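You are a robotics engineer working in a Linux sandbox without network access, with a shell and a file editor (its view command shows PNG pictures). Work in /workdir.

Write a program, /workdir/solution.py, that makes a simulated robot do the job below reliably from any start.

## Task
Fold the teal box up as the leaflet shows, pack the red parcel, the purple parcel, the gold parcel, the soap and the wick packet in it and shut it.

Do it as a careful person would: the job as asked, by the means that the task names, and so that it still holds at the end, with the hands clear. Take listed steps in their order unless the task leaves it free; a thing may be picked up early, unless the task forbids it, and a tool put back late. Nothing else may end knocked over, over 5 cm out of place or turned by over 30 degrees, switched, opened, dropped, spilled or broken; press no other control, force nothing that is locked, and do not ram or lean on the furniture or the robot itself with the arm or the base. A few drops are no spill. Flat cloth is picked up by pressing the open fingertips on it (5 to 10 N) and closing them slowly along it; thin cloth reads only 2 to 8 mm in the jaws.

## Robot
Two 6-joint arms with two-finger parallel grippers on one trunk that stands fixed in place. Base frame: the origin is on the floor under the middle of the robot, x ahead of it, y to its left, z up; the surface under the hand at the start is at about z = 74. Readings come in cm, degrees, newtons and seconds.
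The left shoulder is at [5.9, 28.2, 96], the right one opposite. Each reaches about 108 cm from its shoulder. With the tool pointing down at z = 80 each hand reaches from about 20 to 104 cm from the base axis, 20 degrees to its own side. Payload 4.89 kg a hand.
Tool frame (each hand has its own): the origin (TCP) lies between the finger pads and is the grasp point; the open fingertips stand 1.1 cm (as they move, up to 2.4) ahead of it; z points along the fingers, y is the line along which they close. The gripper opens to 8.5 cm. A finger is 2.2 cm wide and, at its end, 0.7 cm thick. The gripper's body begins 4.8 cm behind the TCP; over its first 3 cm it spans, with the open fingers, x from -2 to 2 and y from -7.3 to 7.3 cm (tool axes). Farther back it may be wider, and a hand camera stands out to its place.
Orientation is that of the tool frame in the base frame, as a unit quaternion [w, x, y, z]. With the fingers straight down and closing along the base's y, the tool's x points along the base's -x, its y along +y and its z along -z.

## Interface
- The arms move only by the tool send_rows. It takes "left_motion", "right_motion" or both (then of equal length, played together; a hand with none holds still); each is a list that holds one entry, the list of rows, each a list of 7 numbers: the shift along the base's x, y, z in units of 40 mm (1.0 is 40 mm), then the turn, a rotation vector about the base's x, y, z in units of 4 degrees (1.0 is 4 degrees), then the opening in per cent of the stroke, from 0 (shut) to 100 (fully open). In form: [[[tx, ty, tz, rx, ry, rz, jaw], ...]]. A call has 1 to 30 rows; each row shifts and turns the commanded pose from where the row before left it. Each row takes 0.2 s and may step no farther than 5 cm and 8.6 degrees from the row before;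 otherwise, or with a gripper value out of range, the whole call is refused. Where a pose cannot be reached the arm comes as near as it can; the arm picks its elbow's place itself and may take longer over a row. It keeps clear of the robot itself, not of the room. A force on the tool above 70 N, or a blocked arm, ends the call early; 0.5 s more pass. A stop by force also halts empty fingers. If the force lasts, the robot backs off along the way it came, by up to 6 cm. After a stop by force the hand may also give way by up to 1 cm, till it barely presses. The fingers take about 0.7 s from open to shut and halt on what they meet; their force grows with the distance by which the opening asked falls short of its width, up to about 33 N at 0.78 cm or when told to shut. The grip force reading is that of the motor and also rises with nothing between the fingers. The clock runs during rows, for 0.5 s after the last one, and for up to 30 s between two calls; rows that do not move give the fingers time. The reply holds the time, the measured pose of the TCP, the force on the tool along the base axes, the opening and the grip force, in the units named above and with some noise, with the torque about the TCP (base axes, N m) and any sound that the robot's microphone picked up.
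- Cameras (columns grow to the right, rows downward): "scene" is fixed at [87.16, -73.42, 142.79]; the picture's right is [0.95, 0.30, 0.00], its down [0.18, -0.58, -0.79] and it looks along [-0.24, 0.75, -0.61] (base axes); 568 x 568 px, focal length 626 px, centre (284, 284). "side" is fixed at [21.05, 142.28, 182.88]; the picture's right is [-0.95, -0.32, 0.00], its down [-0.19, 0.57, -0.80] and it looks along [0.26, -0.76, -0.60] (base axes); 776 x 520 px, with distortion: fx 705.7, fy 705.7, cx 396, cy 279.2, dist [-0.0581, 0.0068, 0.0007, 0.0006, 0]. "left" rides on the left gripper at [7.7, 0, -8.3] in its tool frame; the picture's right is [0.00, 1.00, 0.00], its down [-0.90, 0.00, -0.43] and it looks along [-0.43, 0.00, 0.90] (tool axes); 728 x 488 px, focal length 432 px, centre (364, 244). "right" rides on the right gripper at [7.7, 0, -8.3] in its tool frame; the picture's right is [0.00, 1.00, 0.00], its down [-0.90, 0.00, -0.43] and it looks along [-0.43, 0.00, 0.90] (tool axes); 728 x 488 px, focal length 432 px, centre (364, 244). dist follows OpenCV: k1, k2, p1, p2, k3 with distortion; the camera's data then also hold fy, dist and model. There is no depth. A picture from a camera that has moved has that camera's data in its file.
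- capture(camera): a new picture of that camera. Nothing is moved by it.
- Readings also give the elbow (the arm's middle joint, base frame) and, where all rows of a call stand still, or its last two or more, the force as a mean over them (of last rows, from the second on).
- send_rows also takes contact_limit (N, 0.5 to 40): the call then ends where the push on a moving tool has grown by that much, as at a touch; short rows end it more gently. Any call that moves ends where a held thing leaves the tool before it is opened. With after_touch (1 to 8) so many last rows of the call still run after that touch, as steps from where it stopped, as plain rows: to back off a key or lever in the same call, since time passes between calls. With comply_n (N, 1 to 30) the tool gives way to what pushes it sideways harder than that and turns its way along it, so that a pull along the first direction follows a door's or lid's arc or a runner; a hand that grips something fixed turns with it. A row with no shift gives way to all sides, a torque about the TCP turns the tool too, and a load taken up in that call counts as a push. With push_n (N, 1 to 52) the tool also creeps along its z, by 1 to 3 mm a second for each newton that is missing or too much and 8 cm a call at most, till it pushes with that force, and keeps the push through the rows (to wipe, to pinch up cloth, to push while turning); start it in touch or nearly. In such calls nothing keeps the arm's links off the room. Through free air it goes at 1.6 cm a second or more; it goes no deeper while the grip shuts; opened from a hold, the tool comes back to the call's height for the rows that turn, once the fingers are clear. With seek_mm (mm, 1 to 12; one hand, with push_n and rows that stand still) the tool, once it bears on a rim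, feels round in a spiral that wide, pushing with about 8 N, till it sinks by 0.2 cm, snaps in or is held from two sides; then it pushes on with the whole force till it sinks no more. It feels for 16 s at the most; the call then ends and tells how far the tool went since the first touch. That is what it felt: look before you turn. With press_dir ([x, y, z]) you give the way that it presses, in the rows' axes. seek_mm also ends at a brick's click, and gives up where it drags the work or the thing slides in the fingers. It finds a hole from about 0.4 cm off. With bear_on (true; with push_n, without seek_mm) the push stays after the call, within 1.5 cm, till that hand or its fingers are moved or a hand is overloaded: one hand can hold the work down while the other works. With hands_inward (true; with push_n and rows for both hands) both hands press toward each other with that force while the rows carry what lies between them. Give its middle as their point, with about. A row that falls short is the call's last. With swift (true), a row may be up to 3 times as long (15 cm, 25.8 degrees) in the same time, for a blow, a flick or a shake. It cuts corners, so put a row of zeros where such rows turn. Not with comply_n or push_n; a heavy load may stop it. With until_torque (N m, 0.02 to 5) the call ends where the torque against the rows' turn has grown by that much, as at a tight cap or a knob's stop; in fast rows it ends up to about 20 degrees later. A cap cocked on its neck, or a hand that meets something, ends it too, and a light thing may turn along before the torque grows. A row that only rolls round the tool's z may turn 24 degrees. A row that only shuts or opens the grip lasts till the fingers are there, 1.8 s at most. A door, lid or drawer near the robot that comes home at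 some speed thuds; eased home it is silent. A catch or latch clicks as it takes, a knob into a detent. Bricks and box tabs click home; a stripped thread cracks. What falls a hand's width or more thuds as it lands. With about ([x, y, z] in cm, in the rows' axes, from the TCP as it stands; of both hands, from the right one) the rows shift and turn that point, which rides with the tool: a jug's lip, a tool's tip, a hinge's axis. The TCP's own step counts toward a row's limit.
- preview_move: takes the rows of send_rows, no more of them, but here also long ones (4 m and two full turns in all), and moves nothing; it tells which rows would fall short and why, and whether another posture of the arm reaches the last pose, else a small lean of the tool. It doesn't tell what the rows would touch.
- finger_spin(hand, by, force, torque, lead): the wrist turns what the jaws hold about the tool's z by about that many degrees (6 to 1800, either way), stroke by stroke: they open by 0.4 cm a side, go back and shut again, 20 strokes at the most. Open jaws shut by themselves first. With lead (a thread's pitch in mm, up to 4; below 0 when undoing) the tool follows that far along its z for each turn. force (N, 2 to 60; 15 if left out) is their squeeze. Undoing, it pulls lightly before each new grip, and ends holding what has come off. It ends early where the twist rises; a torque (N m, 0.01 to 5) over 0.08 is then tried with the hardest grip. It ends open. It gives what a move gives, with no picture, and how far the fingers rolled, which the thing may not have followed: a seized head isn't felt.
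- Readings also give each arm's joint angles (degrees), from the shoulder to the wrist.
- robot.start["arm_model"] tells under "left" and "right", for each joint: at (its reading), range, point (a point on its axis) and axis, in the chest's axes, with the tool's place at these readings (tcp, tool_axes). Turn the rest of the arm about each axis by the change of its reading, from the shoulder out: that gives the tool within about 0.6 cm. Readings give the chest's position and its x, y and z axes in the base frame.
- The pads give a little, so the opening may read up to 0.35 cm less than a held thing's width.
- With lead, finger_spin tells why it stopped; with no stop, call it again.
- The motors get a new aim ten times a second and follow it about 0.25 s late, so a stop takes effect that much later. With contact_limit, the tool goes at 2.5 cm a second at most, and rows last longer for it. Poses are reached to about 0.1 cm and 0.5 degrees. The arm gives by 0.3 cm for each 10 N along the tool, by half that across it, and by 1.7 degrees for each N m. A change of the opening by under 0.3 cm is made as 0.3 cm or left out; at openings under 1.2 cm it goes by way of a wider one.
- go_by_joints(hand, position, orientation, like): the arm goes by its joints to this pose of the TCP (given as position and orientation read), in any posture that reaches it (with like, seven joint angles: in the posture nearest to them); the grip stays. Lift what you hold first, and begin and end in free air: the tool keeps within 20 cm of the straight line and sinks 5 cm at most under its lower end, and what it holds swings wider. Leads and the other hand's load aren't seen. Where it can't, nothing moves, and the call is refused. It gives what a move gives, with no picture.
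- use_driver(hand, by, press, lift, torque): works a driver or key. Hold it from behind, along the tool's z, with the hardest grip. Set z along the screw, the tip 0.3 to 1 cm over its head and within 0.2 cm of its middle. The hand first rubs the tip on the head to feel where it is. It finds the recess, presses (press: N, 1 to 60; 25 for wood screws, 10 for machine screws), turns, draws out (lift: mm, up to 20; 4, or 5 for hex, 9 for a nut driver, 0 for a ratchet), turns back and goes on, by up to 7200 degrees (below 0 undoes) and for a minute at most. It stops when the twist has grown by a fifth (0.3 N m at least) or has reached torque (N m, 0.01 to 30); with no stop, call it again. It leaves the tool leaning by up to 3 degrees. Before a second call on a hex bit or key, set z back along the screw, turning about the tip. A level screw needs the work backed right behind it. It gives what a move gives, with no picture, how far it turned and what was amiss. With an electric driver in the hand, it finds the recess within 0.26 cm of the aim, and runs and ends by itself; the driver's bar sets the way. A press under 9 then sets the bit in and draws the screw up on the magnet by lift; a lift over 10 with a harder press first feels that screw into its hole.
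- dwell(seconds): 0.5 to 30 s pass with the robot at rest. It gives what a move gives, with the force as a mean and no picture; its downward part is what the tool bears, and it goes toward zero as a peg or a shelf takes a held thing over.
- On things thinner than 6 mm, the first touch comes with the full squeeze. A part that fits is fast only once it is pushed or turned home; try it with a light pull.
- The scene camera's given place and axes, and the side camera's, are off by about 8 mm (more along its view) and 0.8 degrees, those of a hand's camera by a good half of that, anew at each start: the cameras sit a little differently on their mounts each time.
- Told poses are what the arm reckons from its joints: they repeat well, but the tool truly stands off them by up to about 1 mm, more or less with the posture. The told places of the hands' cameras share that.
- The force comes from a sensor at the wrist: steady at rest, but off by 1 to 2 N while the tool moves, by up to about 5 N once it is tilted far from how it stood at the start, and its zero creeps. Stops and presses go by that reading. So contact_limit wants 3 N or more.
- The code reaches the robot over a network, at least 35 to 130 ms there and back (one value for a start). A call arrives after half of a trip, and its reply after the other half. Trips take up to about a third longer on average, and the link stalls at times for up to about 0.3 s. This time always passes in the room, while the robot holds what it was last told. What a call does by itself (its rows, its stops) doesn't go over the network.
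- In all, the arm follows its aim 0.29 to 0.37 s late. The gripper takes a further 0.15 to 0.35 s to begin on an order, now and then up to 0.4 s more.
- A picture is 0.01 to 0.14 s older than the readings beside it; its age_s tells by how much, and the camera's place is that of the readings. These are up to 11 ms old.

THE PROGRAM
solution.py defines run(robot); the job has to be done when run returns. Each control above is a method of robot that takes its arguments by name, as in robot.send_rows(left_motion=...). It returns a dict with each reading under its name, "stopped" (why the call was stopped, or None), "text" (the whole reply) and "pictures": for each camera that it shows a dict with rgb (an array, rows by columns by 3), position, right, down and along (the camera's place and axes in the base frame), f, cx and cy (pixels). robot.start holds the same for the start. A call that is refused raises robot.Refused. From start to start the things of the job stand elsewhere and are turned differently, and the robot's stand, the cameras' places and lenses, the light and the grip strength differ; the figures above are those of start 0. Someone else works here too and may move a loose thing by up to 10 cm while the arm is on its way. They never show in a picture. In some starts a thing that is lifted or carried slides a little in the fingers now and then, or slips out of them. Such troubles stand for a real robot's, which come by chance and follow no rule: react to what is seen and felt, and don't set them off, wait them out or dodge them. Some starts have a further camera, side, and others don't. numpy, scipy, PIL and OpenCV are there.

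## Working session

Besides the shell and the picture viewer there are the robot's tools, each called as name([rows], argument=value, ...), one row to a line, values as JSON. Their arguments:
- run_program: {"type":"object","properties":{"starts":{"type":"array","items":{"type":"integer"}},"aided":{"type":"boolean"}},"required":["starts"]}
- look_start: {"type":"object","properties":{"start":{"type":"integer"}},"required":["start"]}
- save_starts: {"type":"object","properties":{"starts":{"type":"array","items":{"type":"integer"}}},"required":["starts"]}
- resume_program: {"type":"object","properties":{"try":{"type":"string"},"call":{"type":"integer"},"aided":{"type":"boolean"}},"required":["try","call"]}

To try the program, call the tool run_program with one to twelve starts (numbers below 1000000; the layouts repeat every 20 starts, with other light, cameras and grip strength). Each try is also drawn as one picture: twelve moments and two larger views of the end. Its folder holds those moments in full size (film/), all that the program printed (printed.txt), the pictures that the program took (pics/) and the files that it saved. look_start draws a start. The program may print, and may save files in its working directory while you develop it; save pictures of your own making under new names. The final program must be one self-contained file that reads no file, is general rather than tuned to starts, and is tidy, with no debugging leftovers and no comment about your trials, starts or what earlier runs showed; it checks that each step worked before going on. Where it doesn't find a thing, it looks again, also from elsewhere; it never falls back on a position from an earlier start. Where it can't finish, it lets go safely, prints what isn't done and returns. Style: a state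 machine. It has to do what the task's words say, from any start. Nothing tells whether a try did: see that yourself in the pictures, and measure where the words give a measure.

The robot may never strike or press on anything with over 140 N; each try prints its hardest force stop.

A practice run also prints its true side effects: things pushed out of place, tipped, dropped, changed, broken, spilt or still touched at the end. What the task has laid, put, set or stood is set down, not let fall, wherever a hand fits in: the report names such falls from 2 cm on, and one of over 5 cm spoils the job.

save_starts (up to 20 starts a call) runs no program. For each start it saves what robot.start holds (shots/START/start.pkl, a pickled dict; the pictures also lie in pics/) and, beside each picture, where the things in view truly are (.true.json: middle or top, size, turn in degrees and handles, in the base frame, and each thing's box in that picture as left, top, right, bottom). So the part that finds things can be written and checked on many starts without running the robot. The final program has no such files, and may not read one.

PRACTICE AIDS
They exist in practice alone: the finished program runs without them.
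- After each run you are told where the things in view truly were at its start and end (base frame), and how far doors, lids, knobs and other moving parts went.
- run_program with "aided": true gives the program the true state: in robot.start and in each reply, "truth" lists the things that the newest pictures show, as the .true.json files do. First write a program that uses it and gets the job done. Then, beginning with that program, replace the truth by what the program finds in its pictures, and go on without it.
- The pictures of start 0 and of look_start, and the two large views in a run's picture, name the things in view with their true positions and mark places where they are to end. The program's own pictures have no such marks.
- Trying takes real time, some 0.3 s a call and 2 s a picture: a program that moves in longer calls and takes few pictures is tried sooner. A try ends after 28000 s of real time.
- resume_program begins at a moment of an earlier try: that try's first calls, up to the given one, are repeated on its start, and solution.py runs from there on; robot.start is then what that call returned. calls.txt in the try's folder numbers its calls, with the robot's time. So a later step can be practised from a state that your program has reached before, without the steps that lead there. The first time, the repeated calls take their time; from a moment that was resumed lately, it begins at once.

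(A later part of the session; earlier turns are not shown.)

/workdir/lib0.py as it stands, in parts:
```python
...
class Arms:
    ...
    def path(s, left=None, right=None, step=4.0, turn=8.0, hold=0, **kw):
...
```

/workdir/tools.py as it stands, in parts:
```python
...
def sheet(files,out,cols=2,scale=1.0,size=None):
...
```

run_program(starts=[208,209,210,211,212,213,214,215,216,217], aided=false)

```text
start 208: the program ran to its end; ended at 842 s after 325 calls; force stops 0; side effects: none; picture: runs/086_start208/film.png
truly, at the start (base frame, cm): teal box middle [68.1, -6.8, 74.1], turned 9.0 degrees; red parcel middle [58.8, -43.1, 75.7], turned 25.0 degrees; teal box inside top [68.1, -6.6, 74.3], turned 9.0 degrees; purple parcel middle [77.7, -46.6, 75.7], turned 28.0 degrees; gold parcel middle [62.3, 40.9, 75.7], turned -58.0 degrees; soap middle [88.9, -39.7, 75.5], turned 145.0 degrees; wick packet middle [88.4, 46.4, 75.5], turned 68.0 degrees; teal box inner wall middle [70.9, -24.7, 74.1], turned to 0.0 degrees (shut 90.0, open 0.0); teal box left lid wing middle [50.8, 15.9, 74.1], turned to 0.0 degrees (shut 90.0, open 0.0); teal box wall top middle [70.5, -22.0, 74.1], turned to -0.0 degrees (shut 90.0, open 0.0); teal box lid middle [64.3, 17.7, 74.1], turned to 0.0 degrees (shut 90.0, open 0.0); teal box lid flap middle [62.6, 29.2, 74.1], turned to 0.0 degrees (shut 90.0, open 0.0); teal box front wall middle [70.1, -19.2, 74.1], turned to -0.0 degrees (shut 90.0, open 0.0); teal box left front ear middle [55.6, -21.6, 74.1], turned to 0.0 degrees (shut 90.0, open 0.0); teal box left back ear middle [51.8, 3.4, 74.1], turned to 0.0 degrees (shut 90.0, open 0.0); teal box back wall middle [66.2, 5.7, 74.1], turned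 to -0.0 degrees (shut 90.0, open 0.0)
truly, at the end (base frame, cm): teal box middle [70.5, -9.0, 74.1], turned 8.0 degrees; red parcel middle [77.6, -10.2, 76.0], turned 98.0 degrees; purple parcel middle [70.8, -11.2, 76.0], turned 98.0 degrees; gold parcel middle [63.9, -11.9, 76.0], turned -83.0 degrees; wick packet middle [65.2, -3.6, 75.8], turned 8.0 degrees; teal box wall top middle [71.9, -18.7, 79.1], turned to 83.2 degrees (shut 90.0, open 0.0); teal box left front ear middle [62.7, -20.0, 76.6], turned to 89.6 degrees (shut 90.0, open 0.0); teal box front wall middle [71.9, -19.1, 76.6], turned to 89.5 degrees (shut 90.0, open 0.0); teal box inner wall middle [71.8, -18.4, 76.7], turned to 95.9 degrees (shut 90.0, open 0.0); teal box lid flap middle [71.7, -17.6, 76.6], turned to 102.6 degrees (shut 90.0, open 0.0); teal box lid middle [70.5, -8.6, 78.8], turned to 90.7 degrees (shut 90.0, open 0.0); teal box left lid wing middle [58.8, -10.5, 76.9], turned to 87.8 degrees (shut 90.0, open 0.0); teal box left side middle [58.5, -10.7, 76.6], turned to 89.5 degrees (shut 90.0, open 0.0); teal box right lid wing middle [81.8, -7.3, 76.9], turned to 99.8 degrees (shut 90.0, open 0.0); teal box right side middle [82.6, -7.3, 76.6], turned to 89.4 degrees (shut 90.0, open 0.0); teal box left back ear middle [59.9, -0.9, 76.6], turned to 96.1 degrees (shut 90.0, open 0.0)
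truly, parts that move: teal box inner wall turns from 90 (shut) to 0 (open) degrees: 0 at the start, 0 to 108.7 on the way, 95.9 at the end; teal box left lid wing turns from 90 (shut) to 0 (open) degrees: 0 at the start, 0 to 99.6 on the way, 87.8 at the end; teal box wall top turns from 90 (shut) to 0 (open) degrees: -0 at the start, -0 to 98.4 on the way, 83.2 at the end; teal box lid turns from 90 (shut) to 0 (open) degrees: 0 at the start, 0 to 90.7 on the way, 90.7 at the end; teal box lid flap turns from 90 (shut) to 0 (open) degrees: 0 at the start, 0 to 172 on the way, 102.6 at the end; teal box front wall turns from 90 (shut) to 0 (open) degrees: -0 at the start, -0 to 91.8 on the way, 89.5 at the end; teal box left front ear turns from 90 (shut) to 0 (open) degrees: 0 at the start, -37.6 to 148.7 on the way, 89.6 at the end; teal box left back ear turns from 90 (shut) to 0 (open) degrees: 0 at the start, -37.5 to 163.4 on the way, 96.1 at the end

start 209: the program ran to its end; ended at 851 s after 313 calls; force stops 0; side effects: none; picture: runs/086_start209/film.png
truly, at the start (base frame, cm): teal box middle [61.0, 1.2, 74.1], turned 6.0 degrees; red parcel middle [62.3, -33.0, 75.7], turned -156.0 degrees; teal box inside top [61.0, 1.4, 74.3], turned 6.0 degrees; purple parcel middle [90.0, -32.2, 75.7], turned -59.0 degrees; gold parcel middle [58.2, 51.7, 75.7], turned -176.0 degrees; soap middle [50.5, -38.0, 75.5], turned -162.0 degrees; wick packet middle [86.0, 41.6, 75.5], turned 153.0 degrees; teal box inner wall middle [62.7, -16.9, 74.1], turned to 0.0 degrees (shut 90.0, open 0.0); teal box wall top middle [62.5, -14.1, 74.1], turned to -0.0 degrees (shut 90.0, open 0.0); teal box front wall middle [62.2, -11.4, 74.1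], turned to -0.0 degrees (shut 90.0, open 0.0); teal box left front ear middle [47.7, -12.9, 74.1], turned to 0.0 degrees (shut 90.0, open 0.0); teal box lid middle [58.6, 25.8, 74.1], turned to 0.0 degrees (shut 90.0, open 0.0); teal box back wall middle [59.7, 13.8, 74.1], turned to -0.0 degrees (shut 90.0, open 0.0); teal box right lid wing middle [72.1, 27.5, 74.1], turned to 0.0 degrees (shut 90.0, open 0.0); teal box right back ear middle [74.3, 15.1, 74.1], turned to 0.0 degrees (shut 90.0, open 0.0); teal box right front ear middle [76.7, -10.1, 74.1], turned to 0.0 degrees (shut 90.0, open 0.0)
truly, at the end (base frame, cm): teal box middle [61.5, -0.2, 74.1], turned 3.0 degrees; red parcel middle [68.6, -2.0, 76.0], turned -87.0 degrees; teal box inside top [61.5, -0.1, 74.3], turned 3.0 degrees; purple parcel middle [61.6, -2.2, 76.0], turned -88.0 degrees; gold parcel middle [54.6, -2.9, 76.0], turned 93.0 degrees; soap middle [65.7, 6.0, 75.8], turned -177.0 degrees; wick packet middle [56.7, 5.5, 75.8], turned -177.0 degrees; teal box wall top middle [62.1, -10.1, 79.1], turned to 83.2 degrees (shut 90.0, open 0.0); teal box left front ear middle [52.9, -10.6, 76.6], turned to 89.6 degrees (shut 90.0, open 0.0); teal box front wall middle [62.1, -10.4, 76.6], turned to 89.5 degrees (shut 90.0, open 0.0); teal box inner wall middle [62.1, -9.7, 76.7], turned to 95.9 degrees (shut 90.0, open 0.0); teal box lid flap middle [62.0, -8.9, 76.4], turned to 102.7 degrees (shut 90.0, open 0.0); teal box right front ear middle [71.3, -9.5, 76.6], turned to 89.6 degrees (shut 90.0, open 0.0); teal box lid middle [61.5, 0.2, 78.7], turned to 91.2 degrees (shut 90.0, open 0.0); teal box left lid wing middle [49.8, -0.7, 76.8], turned to 87.8 degrees (shut 90.0, open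 0.0); teal box left side middle [49.4, -0.9, 76.6], turned to 89.6 degrees (shut 90.0, open 0.0)
truly, parts that move: teal box inner wall turns from 90 (shut) to 0 (open) degrees: 0 at the start, 0 to 106.9 on the way, 95.9 at the end; teal box wall top turns from 90 (shut) to 0 (open) degrees: -0 at the start, -0 to 98.4 on the way, 83.2 at the end; teal box front wall turns from 90 (shut) to 0 (open) degrees: -0 at the start, -0 to 90.9 on the way, 89.5 at the end; teal box left front ear turns from 90 (shut) to 0 (open) degrees: 0 at the start, -51.6 to 150.7 on the way, 89.6 at the end; teal box lid turns from 90 (shut) to 0 (open) degrees: 0 at the start, -2.7 to 91.2 on the way, 91.2 at the end; teal box back wall turns from 90 (shut) to 0 (open) degrees: -0 at the start, -0.6 to 90.7 on the way, 90.7 at the end; teal box right lid wing turns from 90 (shut) to 0 (open) degrees: 0 at the start, 0 to 170 on the way, 100.4 at the end; teal box right back ear turns from 90 (shut) to 0 (open) degrees: 0 at the start, -27.9 to 162 on the way, 96.2 at the end

start 210: the program ran to its end; ended at 854 s after 329 calls; force stops 0; side effects: none; picture: runs/086_start210/film.png
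truly, at the start (base frame, cm): teal box middle [73.7, -3.0, 74.1], turned 16.0 degrees; red parcel middle [57.7, -40.6, 75.7], turned -128.0 degrees; teal box inside top [73.7, -2.9, 74.3], turned 16.0 degrees; purple parcel middle [82.1, -36.2, 75.7], turned 82.0 degrees; gold parcel middle [59.3, 46.1, 75.7], turned -11.0 degrees; soap middle [97.5, -24.4, 75.5], turned -169.0 degrees; wick packet middle [82.8, 48.3, 75.5], turned 136.0 degrees; teal box left lid wing middle [53.6, 17.2, 74.1], turned to 0.0 degrees (shut 90.0, open 0.0); teal box lid middle [66.8, 20.7, 74.1], turned to 0.0 degrees (shut 90.0, open 0.0); teal box lid flap middle [63.6, 31.9, 74.1], turned to 0.0 degrees (shut 90.0, open 0.0); teal box left back ear middle [56.2, 4.9, 74.1], turned to 0.0 degrees (shut 90.0, open 0.0); teal box left front ear middle [63.3, -19.4, 74.1], turned to 0.0 degrees (shut 90.0, open 0.0); teal box back wall middle [70.2, 9.1, 74.1], turned to -0.0 degrees (shut 90.0, open 0.0); teal box inner wall middle [78.8, -20.5, 74.1], turned to 0.0 degrees (shut 90.0, open 0.0); teal box wall top middle [78.0, -17.8, 74.1], turned to -0.0 degrees (shut 90.0, open 0.0); teal box front wall middle [77.3, -15.2, 74.1], turned to -0.0 degrees (shut 90.0, open 0.0)
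truly, at the end (base frame, cm): teal box middle [69.6, -8.1, 74.1], turned 14.0 degrees; red parcel middle [76.9, -8.6, 76.0], turned -77.0 degrees; purple parcel middle [70.0, -10.2, 76.0], turned 104.0 degrees; gold parcel middle [63.0, -11.7, 76.0], turned -77.0 degrees; soap middle [72.5, -1.3, 75.8], turned -166.0 degrees; wick packet middle [63.7, -3.3, 75.8], turned -167.0 degrees; teal box wall top middle [71.9, -17.7, 79.1], turned to 83.1 degrees (shut 90.0, open 0.0); teal box left front ear middle [62.9, -19.9, 76.6], turned to 89.6 degrees (shut 90.0, open 0.0); teal box front wall middle [72.0, -18.0, 76.6], turned to 89.5 degrees (shut 90.0, open 0.0); teal box inner wall middle [71.8, -17.3, 76.7], turned to 96.0 degrees (shut 90.0, open 0.0); teal box lid flap middle [71.6, -16.5, 76.4], turned to 102.7 degrees (shut 90.0, open 0.0); teal box right front ear middle [80.9, -15.5, 76.6], turned to 89.6 degrees (shut 90.0, open 0.0); teal box lid middle [69.5, -7.7, 78.7], turned to 91.4 degrees (shut 90.0, open 0.0); teal box left side middle [57.8, -11.0, 76.6], turned to 89.6 degrees (shut 90.0, open 0.0); teal box left lid wing middle [58.1, -10.7, 76.7], turned to 87.8 degrees (shut 90.0, open 0.0); teal box right lid wing middle [80.6, -5.3, 76.8], turned to 100.2 degrees (shut 90.0, open 0.0)
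truly, parts that move: teal box left lid wing turns from 90 (shut) to 0 (open) degrees: 0 at the start, 0 to 100.4 on the way, 87.8 at the end; teal box lid turns from 90 (shut) to 0 (open) degrees: 0 at the start, -2.7 to 91.4 on the way, 91.4 at the end; teal box lid flap turns from 90 (shut) to 0 (open) degrees: 0 at the start, 0 to 172 on the way, 102.7 at the end; teal box left back ear turns from 90 (shut) to 0 (open) degrees: 0 at the start, -47.3 to 163.2 on the way, 96.2 at the end; teal box left front ear turns from 90 (shut) to 0 (open) degrees: 0 at the start, -47.3 to 150.6 on the way, 89.6 at the end; teal box back wall turns from 90 (shut) to 0 (open) degrees: -0 at the start, -0.8 to 90.7 on the way, 90.7 at the end; teal box inner wall turns from 90 (shut) to 0 (open) degrees: 0 at the start, 0 to 107.8 on the way, 96 at the end; teal box wall top turns from 90 (shut) to 0 (open) degrees: -0 at the start, -0 to 98.4 on the way, 83.1 at the end

start 211: the program ran to its end; ended at 906 s after 346 calls; force stops 0; side effects: none; picture: runs/086_start211/film.png
truly, at the start (base frame, cm): teal box middle [73.5, 5.9, 74.1], turned -15.0 degrees; red parcel middle [57.8, -21.2, 75.7], turned 82.0 degrees; teal box inside top [73.5, 6.0, 74.3], turned -15.0 degrees; purple parcel middle [71.1, -31.4, 75.7], turned 120.0 degrees; gold parcel middle [57.7, 45.6, 75.7], turned -87.0 degrees; soap middle [85.6, -20.1, 75.5], turned -134.0 degrees; wick packet middle [76.6, 54.4, 75.5], turned -119.0 degrees; teal box left lid wing middle [66.6, 33.6, 74.1], turned to 0.0 degrees (shut 90.0, open 0.0); teal box lid flap middle [82.7, 41.0, 74.1], turned to 0.0 degrees (shut 90.0, open 0.0); teal box lid middle [79.7, 29.8, 74.1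], turned to 0.0 degrees (shut 90.0, open 0.0); teal box left back ear middle [62.5, 21.7, 74.1], turned to 0.0 degrees (shut 90.0, open 0.0); teal box back wall middle [76.7, 18.1, 74.1], turned to -0.0 degrees (shut 90.0, open 0.0); teal box left front ear middle [56.1, -2.8, 74.1], turned to 0.0 degrees (shut 90.0, open 0.0); teal box inner wall middle [68.8, -11.7, 74.1], turned to 0.0 degrees (shut 90.0, open 0.0); teal box wall top middle [69.5, -9.1, 74.1], turned to -0.0 degrees (shut 90.0, open 0.0); teal box front wall middle [70.2, -6.4, 74.1], turned to -0.0 degrees (shut 90.0, open 0.0)
truly, at the end (base frame, cm): teal box middle [69.9, 3.1, 74.1], turned -16.0 degrees; red parcel middle [76.1, -0.7, 76.0], turned 74.0 degrees; teal box inside top [69.9, 3.3, 74.3], turned -16.0 degrees; purple parcel middle [69.3, 1.2, 76.0], turned 74.0 degrees; gold parcel middle [62.6, 3.1, 76.0], turned -106.0 degrees; wick packet middle [67.3, 10.1, 75.8], turned 164.0 degrees; teal box wall top middle [67.2, -6.4, 79.1], turned to 83.6 degrees (shut 90.0, open 0.0); teal box left front ear middle [58.3, -3.8, 76.6], turned to 89.6 degrees (shut 90.0, open 0.0); teal box front wall middle [67.1, -6.7, 76.6], turned to 89.4 degrees (shut 90.0, open 0.0); teal box inner wall middle [67.3, -6.0, 76.7], turned to 95.5 degrees (shut 90.0, open 0.0); teal box lid flap middle [67.5, -5.3, 76.5], turned to 102.5 degrees (shut 90.0, open 0.0); teal box lid middle [70.0, 3.5, 78.8], turned to 91.1 degrees (shut 90.0, open 0.0); teal box left lid wing middle [58.6, 6.5, 76.8], turned to 87.8 degrees (shut 90.0, open 0.0); teal box left side middle [58.2, 6.4, 76.6], turned to 89.5 degrees (shut 90.0, open 0.0); teal box right lid wing middle [80.9, 0.2, 76.8], turned to 100.4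 degrees (shut 90.0, open 0.0); teal box right side middle [81.6, -0.2, 76.6], turned to 89.5 degrees (shut 90.0, open 0.0)
truly, parts that move: teal box left lid wing turns from 90 (shut) to 0 (open) degrees: 0 at the start, 0 to 100.7 on the way, 87.8 at the end; teal box lid flap turns from 90 (shut) to 0 (open) degrees: 0 at the start, 0 to 172 on the way, 102.5 at the end; teal box lid turns from 90 (shut) to 0 (open) degrees: 0 at the start, 0 to 91.1 on the way, 91.1 at the end; teal box left back ear turns from 90 (shut) to 0 (open) degrees: 0 at the start, -36.6 to 162.8 on the way, 96 at the end; teal box back wall turns from 90 (shut) to 0 (open) degrees: -0 at the start, -0.2 to 90.7 on the way, 90.7 at the end; teal box left front ear turns from 90 (shut) to 0 (open) degrees: 0 at the start, -36.7 to 149.8 on the way, 89.6 at the end; teal box inner wall turns from 90 (shut) to 0 (open) degrees: 0 at the start, 0 to 107.8 on the way, 95.5 at the end; teal box wall top turns from 90 (shut) to 0 (open) degrees: -0 at the start, -0 to 98.4 on the way, 83.6 at the end

start 212: the program ran to its end; ended at 849 s after 321 calls; force stops 0; side effects: none; picture: runs/086_start212/film.png
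truly, at the start (base frame, cm): teal box middle [69.1, 0.7, 74.1], turned 5.0 degrees; red parcel middle [55.5, -41.0, 75.7], turned -162.0 degrees; teal box inside top [69.1, 0.8, 74.3], turned 5.0 degrees; purple parcel middle [78.3, -39.0, 75.7], turned 39.0 degrees; gold parcel middle [72.1, 55.5, 75.7], turned 20.0 degrees; soap middle [66.2, -27.3, 75.5], turned -39.0 degrees; wick packet middle [82.0, 44.7, 75.5], turned -23.0 degrees; teal box lid flap middle [65.7, 36.9, 74.1], turned to 0.0 degrees (shut 90.0, open 0.0); teal box lid middle [66.8, 25.3, 74.1], turned to 0.0 degrees (shut 90.0, open 0.0); teal box left lid wing middle [53.2, 24.3, 74.1], turned to 0.0 degrees (shut 90.0, open 0.0); teal box right lid wing middle [80.3, 26.9, 74.1], turned to 0.0 degrees (shut 90.0, open 0.0); teal box back wall middle [67.9, 13.2, 74.1], turned to -0.0 degrees (shut 90.0, open 0.0); teal box left back ear middle [53.4, 11.8, 74.1], turned to 0.0 degrees (shut 90.0, open 0.0); teal box right back ear middle [82.4, 14.6, 74.1], turned to 0.0 degrees (shut 90.0, open 0.0); teal box inner wall middle [70.8, -17.4, 74.1], turned to 0.0 degrees (shut 90.0, open 0.0); teal box wall top middle [70.6, -14.7, 74.1], turned to -0.0 degrees (shut 90.0, open 0.0)
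truly, at the end (base frame, cm): teal box middle [67.4, -1.1, 74.1], turned 5.0 degrees; red parcel middle [74.4, -2.6, 76.0], turned -85.0 degrees; teal box inside top [67.4, -0.9, 74.3], turned 5.0 degrees; purple parcel middle [67.8, -3.2, 76.0], turned 95.0 degrees; gold parcel middle [60.8, -3.6, 76.0], turned 95.0 degrees; soap middle [71.5, 5.1, 75.8], turned 5.0 degrees; teal box wall top middle [68.2, -10.9, 79.1], turned to 83.4 degrees (shut 90.0, open 0.0); teal box left front ear middle [59.0, -11.7, 76.6], turned to 89.6 degrees (shut 90.0, open 0.0); teal box front wall middle [68.3, -11.2, 76.6], turned to 89.4 degrees (shut 90.0, open 0.0); teal box inner wall middle [68.2, -10.5, 76.7], turned to 95.7 degrees (shut 90.0, open 0.0); teal box lid flap middle [68.1, -9.7, 76.5], turned to 102.7 degrees (shut 90.0, open 0.0); teal box right front ear middle [77.5, -10.1, 76.6], turned to 89.6 degrees (shut 90.0, open 0.0); teal box lid middle [67.4, -0.7, 78.7], turned to 91.1 degrees (shut 90.0, open 0.0); teal box left lid wing middle [55.7, -1.9, 76.8], turned to 87.8 degrees (shut 90.0, open 0.0); teal box left side middle [55.3, -2.1, 76.6], turned to 89.6 degrees (shut 90.0, open 0.0); teal box right lid wing middle [78.7, 0.0, 76.8], turned to 100.8 degrees (shut 90.0, open 0.0)
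truly, parts that move: teal box lid flap turns from 90 (shut) to 0 (open) degrees: 0 at the start, 0 to 172 on the way, 102.7 at the end; teal box lid turns from 90 (shut) to 0 (open) degrees: 0 at the start, -2.7 to 91.1 on the way, 91.1 at the end; teal box left lid wing turns from 90 (shut) to 0 (open) degrees: 0 at the start, 0 to 97.7 on the way, 87.8 at the end; teal box right lid wing turns from 90 (shut) to 0 (open) degrees: 0 at the start, 0 to 170.5 on the way, 100.8 at the end; teal box back wall turns from 90 (shut) to 0 (open) degrees: -0 at the start, -0.1 to 90.7 on the way, 90.7 at the end; teal box left back ear turns from 90 (shut) to 0 (open) degrees: 0 at the start, -51.5 to 164.3 on the way, 96.9 at the end; teal box right back ear turns from 90 (shut) to 0 (open) degrees: 0 at the start, -27.9 to 162.1 on the way, 96 at the end; teal box inner wall turns from 90 (shut) to 0 (open) degrees: 0 at the start, 0 to 108.4 on the way, 95.7 at the end

start 213: the program ran to its end; ended at 847 s after 321 calls; force stops 0; side effects: none; picture: runs/086_start213/film.png
truly, at the start (base frame, cm): teal box middle [68.2, -8.3, 74.1], turned 5.0 degrees; red parcel middle [52.5, -35.7, 75.7], turned -100.0 degrees; teal box inside top [68.1, -8.1, 74.3], turned 5.0 degrees; purple parcel middle [78.7, -38.7, 75.7], turned -29.0 degrees; gold parcel middle [55.1, 41.6, 75.7], turned 159.0 degrees; soap middle [67.1, -34.2, 75.5], turned 179.0 degrees; wick packet middle [70.5, 45.8, 75.5], turned 150.0 degrees; teal box inner wall middle [69.6, -26.4, 74.1], turned to 0.0 degrees (shut 90.0, open 0.0); teal box wall top middle [69.4, -23.7, 74.1], turned to -0.0 degrees (shut 90.0, open 0.0); teal box front wall middle [69.2, -20.9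, 74.1], turned to -0.0 degrees (shut 90.0, open 0.0); teal box left front ear middle [54.6, -22.2, 74.1], turned to 0.0 degrees (shut 90.0, open 0.0); teal box left lid wing middle [52.6, 15.6, 74.1], turned to 0.0 degrees (shut 90.0, open 0.0); teal box left back ear middle [52.6, 3.0, 74.1], turned to 0.0 degrees (shut 90.0, open 0.0); teal box lid middle [66.2, 16.3, 74.1], turned to 0.0 degrees (shut 90.0, open 0.0); teal box right front ear middle [83.7, -19.9, 74.1], turned to 0.0 degrees (shut 90.0, open 0.0); teal box back wall middle [67.2, 4.3, 74.1], turned to -0.0 degrees (shut 90.0, open 0.0)
truly, at the end (base frame, cm): teal box middle [67.3, -7.9, 74.1], turned 2.0 degrees; red parcel middle [74.3, -9.7, 76.0], turned -88.0 degrees; teal box inside top [67.3, -7.7, 74.3], turned 2.0 degrees; purple parcel middle [67.3, -10.1, 76.0], turned -88.0 degrees; gold parcel middle [60.2, -10.3, 76.0], turned 92.0 degrees; soap middle [71.5, -1.9, 75.8], turned -177.0 degrees; wick packet middle [62.5, -2.4, 75.8], turned -178.0 degrees; teal box wall top middle [67.7, -17.7, 79.1], turned to 84.6 degrees (shut 90.0, open 0.0); teal box left front ear middle [58.5, -18.1, 76.6], turned to 89.6 degrees (shut 90.0, open 0.0); teal box front wall middle [67.7, -18.1, 76.6], turned to 89.4 degrees (shut 90.0, open 0.0); teal box inner wall middle [67.7, -17.3, 76.7], turned to 94.5 degrees (shut 90.0, open 0.0); teal box lid flap middle [67.6, -16.5, 76.3], turned to 102.7 degrees (shut 90.0, open 0.0); teal box right front ear middle [76.9, -17.3, 76.6], turned to 89.6 degrees (shut 90.0, open 0.0); teal box lid middle [67.3, -7.4, 78.7], turned to 91.5 degrees (shut 90.0, open 0.0); teal box left side middle [55.1, -8.4, 76.6], turned to 89.6 degrees (shut 90.0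, open 0.0); teal box left lid wing middle [55.5, -8.2, 76.7], turned to 87.8 degrees (shut 90.0, open 0.0)
truly, parts that move: teal box inner wall turns from 90 (shut) to 0 (open) degrees: 0 at the start, 0 to 108.4 on the way, 94.5 at the end; teal box wall top turns from 90 (shut) to 0 (open) degrees: -0 at the start, -0 to 97.5 on the way, 84.6 at the end; teal box front wall turns from 90 (shut) to 0 (open) degrees: -0 at the start, -0 to 91.3 on the way, 89.4 at the end; teal box left front ear turns from 90 (shut) to 0 (open) degrees: 0 at the start, -37.8 to 149.5 on the way, 89.6 at the end; teal box left lid wing turns from 90 (shut) to 0 (open) degrees: 0 at the start, 0 to 100.8 on the way, 87.8 at the end; teal box left back ear turns from 90 (shut) to 0 (open) degrees: 0 at the start, -37.7 to 163.5 on the way, 96.4 at the end; teal box lid turns from 90 (shut) to 0 (open) degrees: 0 at the start, 0 to 91.5 on the way, 91.5 at the end; teal box right front ear turns from 90 (shut) to 0 (open) degrees: 0 at the start, -33.8 to 148.6 on the way, 89.6 at the end

start 214: the program ran to its end; ended at 816 s after 316 calls; force stops 0; side effects: none; picture: runs/086_start214/film.png
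truly, at the start (base frame, cm): teal box middle [64.6, -12.9, 74.1], turned 9.0 degrees; red parcel middle [52.1, -44.9, 75.7], turned -174.0 degrees; teal box inside top [64.6, -12.7, 74.3], turned 9.0 degrees; purple parcel middle [64.1, -44.7, 75.7], turned 72.0 degrees; gold parcel middle [57.1, 40.6, 75.7], turned -111.0 degrees; soap middle [89.5, -38.7, 75.5], turned -51.0 degrees; wick packet middle [75.9, 31.4, 75.5], turned -142.0 degrees; teal box lid middle [60.7, 11.5, 74.1], turned to 0.0 degrees (shut 90.0, open 0.0); teal box back wall middle [62.6, -0.4, 74.1], turned to -0.0 degrees (shut 90.0, open 0.0); teal box left front ear middle [52.3, -27.8, 74.1], turned to 0.0 degrees (shut 90.0, open 0.0); teal box right lid wing middle [74.1, 14.0, 74.1], turned to 0.0 degrees (shut 90.0, open 0.0); teal box lid flap middle [58.8, 23.0, 74.1], turned to 0.0 degrees (shut 90.0, open 0.0); teal box left lid wing middle [47.1, 9.7, 74.1], turned to 0.0 degrees (shut 90.0, open 0.0); teal box inner wall middle [67.6, -30.8, 74.1], turned to 0.0 degrees (shut 90.0, open 0.0); teal box right back ear middle [77.0, 1.9, 74.1], turned to 0.0 degrees (shut 90.0, open 0.0); teal box wall top middle [67.1, -28.1, 74.1], turned to -0.0 degrees (shut 90.0, open 0.0)
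truly, at the end (base frame, cm): teal box middle [65.5, -14.2, 74.1], turned 7.0 degrees; red parcel middle [72.5, -15.2, 76.0], turned 97.0 degrees; teal box inside top [65.5, -14.0, 74.3], turned 7.0 degrees; purple parcel middle [65.6, -16.5, 76.0], turned 97.0 degrees; gold parcel middle [58.8, -17.3, 76.0], turned -83.0 degrees; soap middle [69.1, -7.9, 75.8], turned 7.0 degrees; wick packet middle [60.2, -8.9, 75.8], turned -173.0 degrees; teal box wall top middle [66.8, -24.0, 79.1], turned to 82.9 degrees (shut 90.0, open 0.0); teal box left front ear middle [57.6, -25.1, 76.6], turned to 89.6 degrees (shut 90.0, open 0.0); teal box front wall middle [66.8, -24.3, 76.6], turned to 89.5 degrees (shut 90.0, open 0.0); teal box inner wall middle [66.7, -23.6, 76.7], turned to 96.2 degrees (shut 90.0, open 0.0); teal box lid flap middle [66.6, -22.8, 76.6], turned to 102.6 degrees (shut 90.0, open 0.0); teal box right front ear middle [75.9, -22.7, 76.6], turned to 89.6 degrees (shut 90.0, open 0.0); teal box lid middle [65.4, -13.8, 78.8], turned to 90.8 degrees (shut 90.0, open 0.0); teal box left lid wing middle [53.8, -15.6, 76.9], turned to 87.8 degrees (shut 90.0, open 0.0); teal box left side middle [53.4, -15.8, 76.6], turned to 89.5 degrees (shut 90.0, open 0.0)
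truly, parts that move: teal box lid turns from 90 (shut) to 0 (open) degrees: 0 at the start, -2.7 to 90.8 on the way, 90.8 at the end; teal box back wall turns from 90 (shut) to 0 (open) degrees: -0 at the start, -1 to 90.7 on the way, 90.7 at the end; teal box left front ear turns from 90 (shut) to 0 (open) degrees: 0 at the start, -32.6 to 149.4 on the way, 89.6 at the end; teal box right lid wing turns from 90 (shut) to 0 (open) degrees: 0 at the start, 0 to 170.1 on the way, 100.4 at the end; teal box lid flap turns from 90 (shut) to 0 (open) degrees: 0 at the start, 0 to 172 on the way, 102.6 at the end; teal box left lid wing turns from 90 (shut) to 0 (open) degrees: 0 at the start, 0 to 96.5 on the way, 87.8 at the end; teal box inner wall turns from 90 (shut) to 0 (open) degrees: 0 at the start, 0 to 105.4 on the way, 96.2 at the end; teal box right back ear turns from 90 (shut) to 0 (open) degrees: 0 at the start, -32.2 to 160.4 on the way, 95.9 at the end

start 215: the program ran to its end; ended at 868 s after 336 calls; force stops 0; side effects: none; picture: runs/086_start215/film.png
truly, at the start (base frame, cm): teal box middle [65.8, -12.6, 74.1], turned -11.0 degrees; red parcel middle [56.9, -39.1, 75.7], turned -24.0 degrees; teal box inside top [65.9, -12.4, 74.3], turned -11.0 degrees; purple parcel middle [62.7, -50.4, 75.7], turned -152.0 degrees; gold parcel middle [82.9, 30.8, 75.7], turned 180.0 degrees; soap middle [83.8, -41.1, 75.5], turned -144.0 degrees; wick packet middle [50.2, 21.6, 75.5], turned -39.0 degrees; teal box left lid wing middle [57.3, 14.7, 74.1], turned to 0.0 degrees (shut 90.0, open 0.0); teal box inner wall middle [62.3, -30.4, 74.1], turned to 0.0 degrees (shut 90.0, open 0.0); teal box left back ear middle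 [53.9, 2.6, 74.1], turned to 0.0 degrees (shut 90.0, open 0.0); teal box wall top middle [62.8, -27.7, 74.1], turned to -0.0 degrees (shut 90.0, open 0.0); teal box lid middle [70.6, 11.7, 74.1], turned to 0.0 degrees (shut 90.0, open 0.0); teal box front wall middle [63.4, -25.0, 74.1], turned to -0.0 degrees (shut 90.0, open 0.0); teal box back wall middle [68.3, -0.2, 74.1], turned to -0.0 degrees (shut 90.0, open 0.0); teal box left front ear middle [49.0, -22.2, 74.1], turned to 0.0 degrees (shut 90.0, open 0.0); teal box left side middle [51.5, -9.7, 74.1], turned to 0.0 degrees (shut 90.0, open 0.0)
truly, at the end (base frame, cm): teal box middle [59.4, -21.7, 74.1], turned -16.0 degrees; red parcel middle [65.5, -25.6, 76.0], turned -107.0 degrees; teal box inside top [59.5, -21.5, 74.3], turned -16.0 degrees; purple parcel middle [58.6, -23.8, 76.0], turned -107.0 degrees; gold parcel middle [51.9, -21.8, 76.0], turned -106.0 degrees; soap middle [65.3, -17.2, 75.8], turned 164.0 degrees; wick packet middle [56.6, -15.0, 75.8], turned -16.0 degrees; teal box wall top middle [56.7, -31.2, 79.1], turned to 84.9 degrees (shut 90.0, open 0.0); teal box left front ear middle [47.8, -28.6, 76.6], turned to 89.6 degrees (shut 90.0, open 0.0); teal box front wall middle [56.6, -31.5, 76.6], turned to 89.4 degrees (shut 90.0, open 0.0); teal box inner wall middle [56.8, -30.8, 76.7], turned to 94.3 degrees (shut 90.0, open 0.0); teal box lid flap middle [57.0, -30.0, 76.3], turned to 102.6 degrees (shut 90.0, open 0.0); teal box right front ear middle [65.6, -33.7, 76.6], turned to 89.6 degrees (shut 90.0, open 0.0); teal box lid middle [59.5, -21.3, 78.7], turned to 91.5 degrees (shut 90.0, open 0.0); teal box left side middle [47.7, -18.3, 76.6], turned to 89.7 degrees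 (shut 90.0, open 0.0); teal box left lid wing middle [48.1, -18.3, 76.7], turned to 87.8 degrees (shut 90.0, open 0.0)
truly, parts that move: teal box left lid wing turns from 90 (shut) to 0 (open) degrees: 0 at the start, 0 to 102.2 on the way, 87.8 at the end; teal box inner wall turns from 90 (shut) to 0 (open) degrees: 0 at the start, 0 to 109 on the way, 94.3 at the end; teal box left back ear turns from 90 (shut) to 0 (open) degrees: 0 at the start, -27.9 to 163.1 on the way, 96.2 at the end; teal box wall top turns from 90 (shut) to 0 (open) degrees: -0 at the start, -0 to 98.4 on the way, 84.9 at the end; teal box lid turns from 90 (shut) to 0 (open) degrees: 0 at the start, -2.7 to 91.5 on the way, 91.5 at the end; teal box front wall turns from 90 (shut) to 0 (open) degrees: -0 at the start, -0 to 92.1 on the way, 89.4 at the end; teal box back wall turns from 90 (shut) to 0 (open) degrees: -0 at the start, -0.3 to 90.7 on the way, 90.7 at the end; teal box left front ear turns from 90 (shut) to 0 (open) degrees: 0 at the start, -27.9 to 150 on the way, 89.6 at the end

start 216: the program ran to its end; ended at 875 s after 351 calls; force stops 0; side effects: none; picture: runs/086_start216/film.png
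truly, at the start (base frame, cm): teal box middle [60.6, -21.2, 74.1], turned -9.0 degrees; red parcel middle [53.5, -52.8, 75.7], turned 50.0 degrees; teal box inside top [60.6, -21.0, 74.3], turned -9.0 degrees; purple parcel middle [63.9, -50.6, 75.7], turned 105.0 degrees; gold parcel middle [49.6, 30.6, 75.7], turned -165.0 degrees; soap middle [73.9, -56.9, 75.5], turned 52.0 degrees; wick packet middle [50.7, 21.3, 75.5], turned -18.0 degrees; teal box inner wall middle [57.7, -39.1, 74.1], turned to 0.0 degrees (shut 90.0, open 0.0); teal box wall top middle [58.1, -36.4, 74.1], turned to -0.0 degrees (shut 90.0, open 0.0); teal box left lid wing middle [51.2, 5.7, 74.1], turned to 0.0 degrees (shut 90.0, open 0.0); teal box lid middle [64.6, 3.2, 74.1], turned to 0.0 degrees (shut 90.0, open 0.0); teal box left back ear middle [48.2, -6.4, 74.1], turned to 0.0 degrees (shut 90.0, open 0.0); teal box front wall middle [58.5, -33.7, 74.1], turned to -0.0 degrees (shut 90.0, open 0.0); teal box back wall middle [62.6, -8.7, 74.1], turned to -0.0 degrees (shut 90.0, open 0.0); teal box left front ear middle [44.1, -31.4, 74.1], turned to 0.0 degrees (shut 90.0, open 0.0); teal box lid flap middle [66.5, 14.7, 74.1], turned to 0.0 degrees (shut 90.0, open 0.0)
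truly, at the end (base frame, cm): teal box middle [59.9, -21.0, 74.1], turned -11.0 degrees; red parcel middle [66.1, -24.6, 76.0], turned 78.0 degrees; teal box inside top [59.9, -20.9, 74.3], turned -11.0 degrees; purple parcel middle [59.4, -22.8, 76.0], turned 78.0 degrees; gold parcel middle [52.5, -21.7, 76.0], turned -102.0 degrees; soap middle [65.4, -16.0, 75.8], turned -11.0 degrees; wick packet middle [56.5, -14.4, 75.8], turned -12.0 degrees; teal box wall top middle [57.9, -30.7, 79.1], turned to 83.0 degrees (shut 90.0, open 0.0); teal box left front ear middle [48.9, -28.9, 76.6], turned to 89.6 degrees (shut 90.0, open 0.0); teal box front wall middle [57.9, -31.0, 76.6], turned to 89.5 degrees (shut 90.0, open 0.0); teal box inner wall middle [58.0, -30.3, 76.7], turned to 96.1 degrees (shut 90.0, open 0.0); teal box lid flap middle [58.1, -29.6, 76.5], turned to 102.6 degrees (shut 90.0, open 0.0); teal box right front ear middle [67.0, -32.5, 76.6], turned to 89.6 degrees (shut 90.0, open 0.0); teal box lid middle [59.9, -20.6, 78.8], turned to 90.9 degrees (shut 90.0, open 0.0); teal box left lid wing middle [48.3, -18.6, 76.8], turned to 87.8 degrees (shut 90.0, open 0.0); teal box left side middle [47.9, -18.7, 76.6], turned to 89.5 degrees (shut 90.0, open 0.0)
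truly, parts that move: teal box inner wall turns from 90 (shut) to 0 (open) degrees: 0 at the start, 0 to 108.2 on the way, 96.1 at the end; teal box wall top turns from 90 (shut) to 0 (open) degrees: -0 at the start, -0 to 98.2 on the way, 83 at the end; teal box left lid wing turns from 90 (shut) to 0 (open) degrees: 0 at the start, 0 to 96.9 on the way, 87.8 at the end; teal box lid turns from 90 (shut) to 0 (open) degrees: 0 at the start, -2.7 to 90.9 on the way, 90.9 at the end; teal box left back ear turns from 90 (shut) to 0 (open) degrees: 0 at the start, -36.9 to 163.1 on the way, 96.2 at the end; teal box front wall turns from 90 (shut) to 0 (open) degrees: -0 at the start, -0 to 91.7 on the way, 89.5 at the end; teal box back wall turns from 90 (shut) to 0 (open) degrees: -0 at the start, -0.1 to 90.7 on the way, 90.7 at the end; teal box left front ear turns from 90 (shut) to 0 (open) degrees: 0 at the start, -36.9 to 150.5 on the way, 89.6 at the end

start 217: the program ran to its end; ended at 935 s after 350 calls; force stops 0; side effects: none; picture: runs/086_start217/film.png
truly, at the start (base frame, cm): teal box middle [62.0, -1.0, 74.1], turned 7.0 degrees; red parcel middle [52.3, -31.0, 75.7], turned -146.0 degrees; teal box inside top [62.0, -0.9, 74.3], turned 7.0 degrees; purple parcel middle [65.2, -30.9, 75.7], turned -73.0 degrees; gold parcel middle [53.4, 52.4, 75.7], turned 72.0 degrees; soap middle [81.1, -22.6, 75.5], turned 7.0 degrees; wick packet middle [86.4, 35.3, 75.5], turned 79.0 degrees; teal box inner wall middle [64.3, -19.0, 74.1], turned to 0.0 degrees (shut 90.0, open 0.0); teal box wall top middle [63.9, -16.3, 74.1], turned to -0.0 degrees (shut 90.0, open 0.0); teal box front wall middle [63.6, -13.6,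 74.1], turned to -0.0 degrees (shut 90.0, open 0.0); teal box left front ear middle [49.1, -15.5, 74.1], turned to 0.0 degrees (shut 90.0, open 0.0); teal box right front ear middle [78.1, -11.8, 74.1], turned to 0.0 degrees (shut 90.0, open 0.0); teal box left lid wing middle [45.4, 22.1, 74.1], turned to 0.0 degrees (shut 90.0, open 0.0); teal box lid middle [58.9, 23.5, 74.1], turned to 0.0 degrees (shut 90.0, open 0.0); teal box left back ear middle [46.0, 9.6, 74.1], turned to 0.0 degrees (shut 90.0, open 0.0); teal box back wall middle [60.4, 11.5, 74.1], turned to -0.0 degrees (shut 90.0, open 0.0)
truly, at the end (base frame, cm): teal box middle [62.6, -2.6, 74.1], turned 5.0 degrees; red parcel middle [69.9, -4.5, 76.0], turned -85.0 degrees; teal box inside top [62.6, -2.5, 74.3], turned 5.0 degrees; purple parcel middle [62.8, -4.4, 76.0], turned -85.0 degrees; gold parcel middle [55.7, -5.3, 76.0], turned 95.0 degrees; soap middle [66.6, 3.5, 75.8], turned 5.0 degrees; teal box wall top middle [63.5, -12.4, 79.1], turned to 82.3 degrees (shut 90.0, open 0.0); teal box left front ear middle [54.3, -13.2, 76.6], turned to 89.6 degrees (shut 90.0, open 0.0); teal box front wall middle [63.5, -12.8, 76.6], turned to 89.5 degrees (shut 90.0, open 0.0); teal box inner wall middle [63.4, -12.1, 76.7], turned to 96.8 degrees (shut 90.0, open 0.0); teal box lid flap middle [63.4, -11.3, 76.5], turned to 102.7 degrees (shut 90.0, open 0.0); teal box right front ear middle [72.7, -11.6, 76.6], turned to 89.6 degrees (shut 90.0, open 0.0); teal box lid middle [62.6, -2.2, 78.7], turned to 91.1 degrees (shut 90.0, open 0.0); teal box left lid wing middle [50.9, -3.5, 76.8], turned to 87.8 degrees (shut 90.0, open 0.0); teal box left side middle [50.5, -3.7, 76.6], turned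 to 89.6 degrees (shut 90.0, open 0.0); teal box right lid wing middle [73.9, -1.5, 76.8], turned to 101.3 degrees (shut 90.0, open 0.0)
truly, parts that move: teal box inner wall turns from 90 (shut) to 0 (open) degrees: 0 at the start, 0 to 108 on the way, 96.8 at the end; teal box wall top turns from 90 (shut) to 0 (open) degrees: -0 at the start, -0 to 97.7 on the way, 82.3 at the end; teal box front wall turns from 90 (shut) to 0 (open) degrees: -0 at the start, -0 to 91.2 on the way, 89.5 at the end; teal box left front ear turns from 90 (shut) to 0 (open) degrees: 0 at the start, -49 to 152 on the way, 89.6 at the end; teal box right front ear turns from 90 (shut) to 0 (open) degrees: 0 at the start, -27.9 to 149.9 on the way, 89.6 at the end; teal box left lid wing turns from 90 (shut) to 0 (open) degrees: 0 at the start, 0 to 97.5 on the way, 87.8 at the end; teal box lid turns from 90 (shut) to 0 (open) degrees: 0 at the start, -2.7 to 91.1 on the way, 91.1 at the end; teal box left back ear turns from 90 (shut) to 0 (open) degrees: 0 at the start, -48.9 to 163.6 on the way, 96.6 at the end
```

```bash
cd /workdir && for s in 208 209 210 211 212 213 214 215 216 217; do echo "$s: printed=[$(cat runs/086_start$s/printed.txt 2>/dev/null)] pics=$(ls runs/086_start$s/pics | grep -c png)"; done; ls runs/086_start208 runs/086_start208/film; head -5 runs/086_start208/calls.txt; cat tools.py | head -40
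```

```text
208: printed=[] pics=54
209: printed=[] pics=53
210: printed=[] pics=55
211: printed=[] pics=61
212: printed=[] pics=54
213: printed=[] pics=54
214: printed=[] pics=53
215: printed=[] pics=56
216: printed=[] pics=61
217: printed=[] pics=64
runs/086_start208:
calls.txt
film
film.png
pics
printed.txt
solution.py

runs/086_start208/film:
00_0s.png
01_36s.png
02_75s.png
03_99s.png
04_145s.png
05_187s.png
06_269s.png
07_341s.png
08_474s.png
09_586s.png
10_763s.png
11_842s.png
1 2.8 s send_rows
2 2.9 s capture
3 3.1 s capture
4 10.3 s send_rows
5 10.5 s capture
import numpy as np, cv2, json, glob, sys
def load(f):
    c = json.load(open(f[:-4]+'.json'))
    for k in ('position','right','down','along','dist'):
        if k in c: c[k]=np.array(c[k],float)
    c['rgb']=cv2.imread(f)[:,:,::-1].copy()
    return c
def project(c,P):
    d=P-c['position']; z=d@c['along']; x=d@c['right']/z; y=d@c['down']/z
    if 'dist' in c:
        k1,k2,p1,p2,k3=c['dist']; r2=x*x+y*y; g=1+k1*r2+k2*r2**2+k3*r2**3
        x,y=x*g+2*p1*x*y+p2*(r2+2*x*x), y*g+p1*(r2+2*y*y)+2*p2*x*y
    return np.stack([c['cx']+c['f']*x, c['cy']+c.get('fy',c['f'])*y],-1)
def ortho(c,o,yaw,ur,vr,z,res=0.05):
    u=np.arange(ur[0],ur[1],res); v=np.arange(vr[1],vr[0],-res)
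    U,V=np.meshgrid(u,v); a=np.radians(yaw)
    P=np.stack([o[0]+U*np.cos(a)-V*np.sin(a),o[1]+U*np.sin(a)+V*np.cos(a),np.full_like(U,z)],-1)
    q=project(c,P).astype(np.float32)-0.5
    return cv2.remap(c['rgb'],q[...,0],q[...,1],cv2.INTER_CUBIC)
def grid(im,ur,vr,res,step=2):
    im=im.copy()
    for u in np.arange(np.ceil(ur[0]/step)*step,ur[1],step):
        x=int(round((u-ur[0])/res)); im[:12,x]=255; cv2.putText(im,str(int(u)),(x+2,24),0,0.4,(255,0,0),1)
    for v in np.arange(np.ceil(vr[0]/step)*step,vr[1],step):
        y=min(im.shape[0]-1,int(round((vr[1]-v)/res))); im[y,:12]=255; cv2.putText(im,str(int(v)),(14,y+4),0,0.4,(255,0,0),1)
    return im
def sheet(files,out,cols=2,scale=1.0,size=None):
    ims=[cv2.imread(f) for f in files]
    H=max(i.shape[0] for i in ims); W=max(i.shape[1] for i in ims)
    t=[]
    for f,i in zip(files,ims):
        p=np.zeros((H,W,3),np.uint8); p[:i.shape[0],:i.shape[1]]=i
        p=cv2.resize(p,None,fx=scale,fy=scale,interpolation=cv2.INTER_AREA if scale<1 else cv2.INTER_CUBIC)
        cv2.putText(p,f.split('/')[-1][:-4],(4,16),0,0.55,(0,0,255),2); t.append(p)
    while len(t)%cols: t.append(np.zeros_like(t[0]))
    cv2.imwrite(out,np.vstack([np.hstack(t[i:i+cols]) for i in range(0,len(t),cols)]))
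if __name__=='__main__':
    # tools.py run cols scale pattern...
    run=sorted(glob.glob(f'runs/{sys.argv[1]}*'))[-1] if sys.argv[1]!='last' else sorted(glob.glob('runs/*'))[-1]
    fs=[]
```

View /workdir/runs/086_start217/film.png

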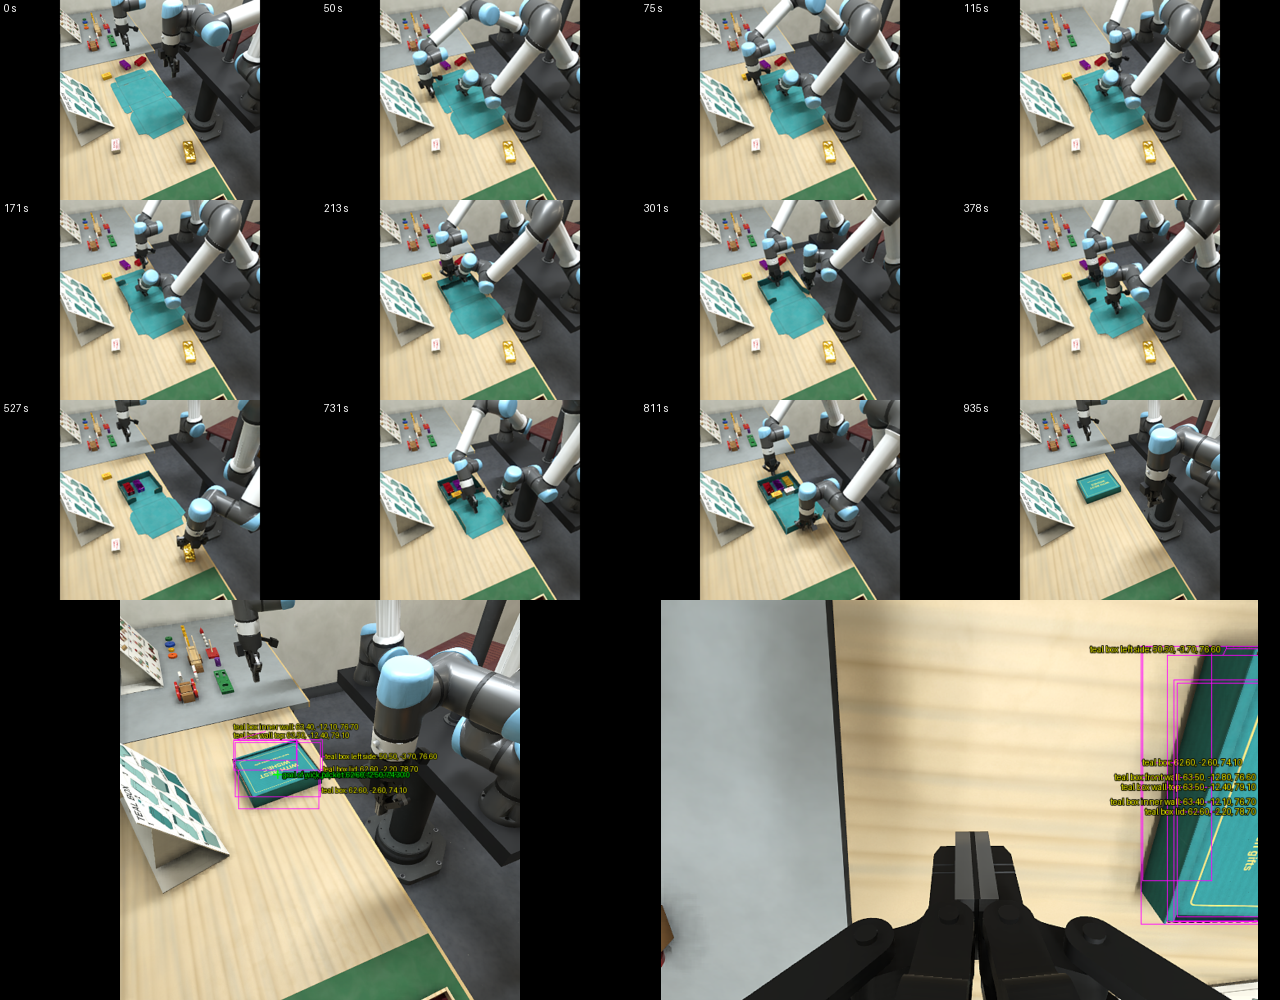

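```bash
cd /workdir && cat > tmp/packsheet.py <<'E'
import sys,glob
sys.path.insert(0,'/workdir')
import tools
run=glob.glob(f'runs/{sys.argv[1]}')[0]
fs=sorted(glob.glob(run+'/pics/*.png'))
fs=[f for f in fs if not f.split('/')[-1].startswith('000')]
a,b=int(sys.argv[2]),int(sys.argv[3])
tools.sheet(fs[a:b],sys.argv[4],cols=6,scale=0.33)
print(len(fs))
E
python3 tmp/packsheet.py 086_start217 18 54 tmp/s217.png; python3 tmp/packsheet.py 086_start216 17 53 tmp/s216.png; python3 tmp/packsheet.py 086_start211 17 53 tmp/s211.png
```

```text
60
57
57
```

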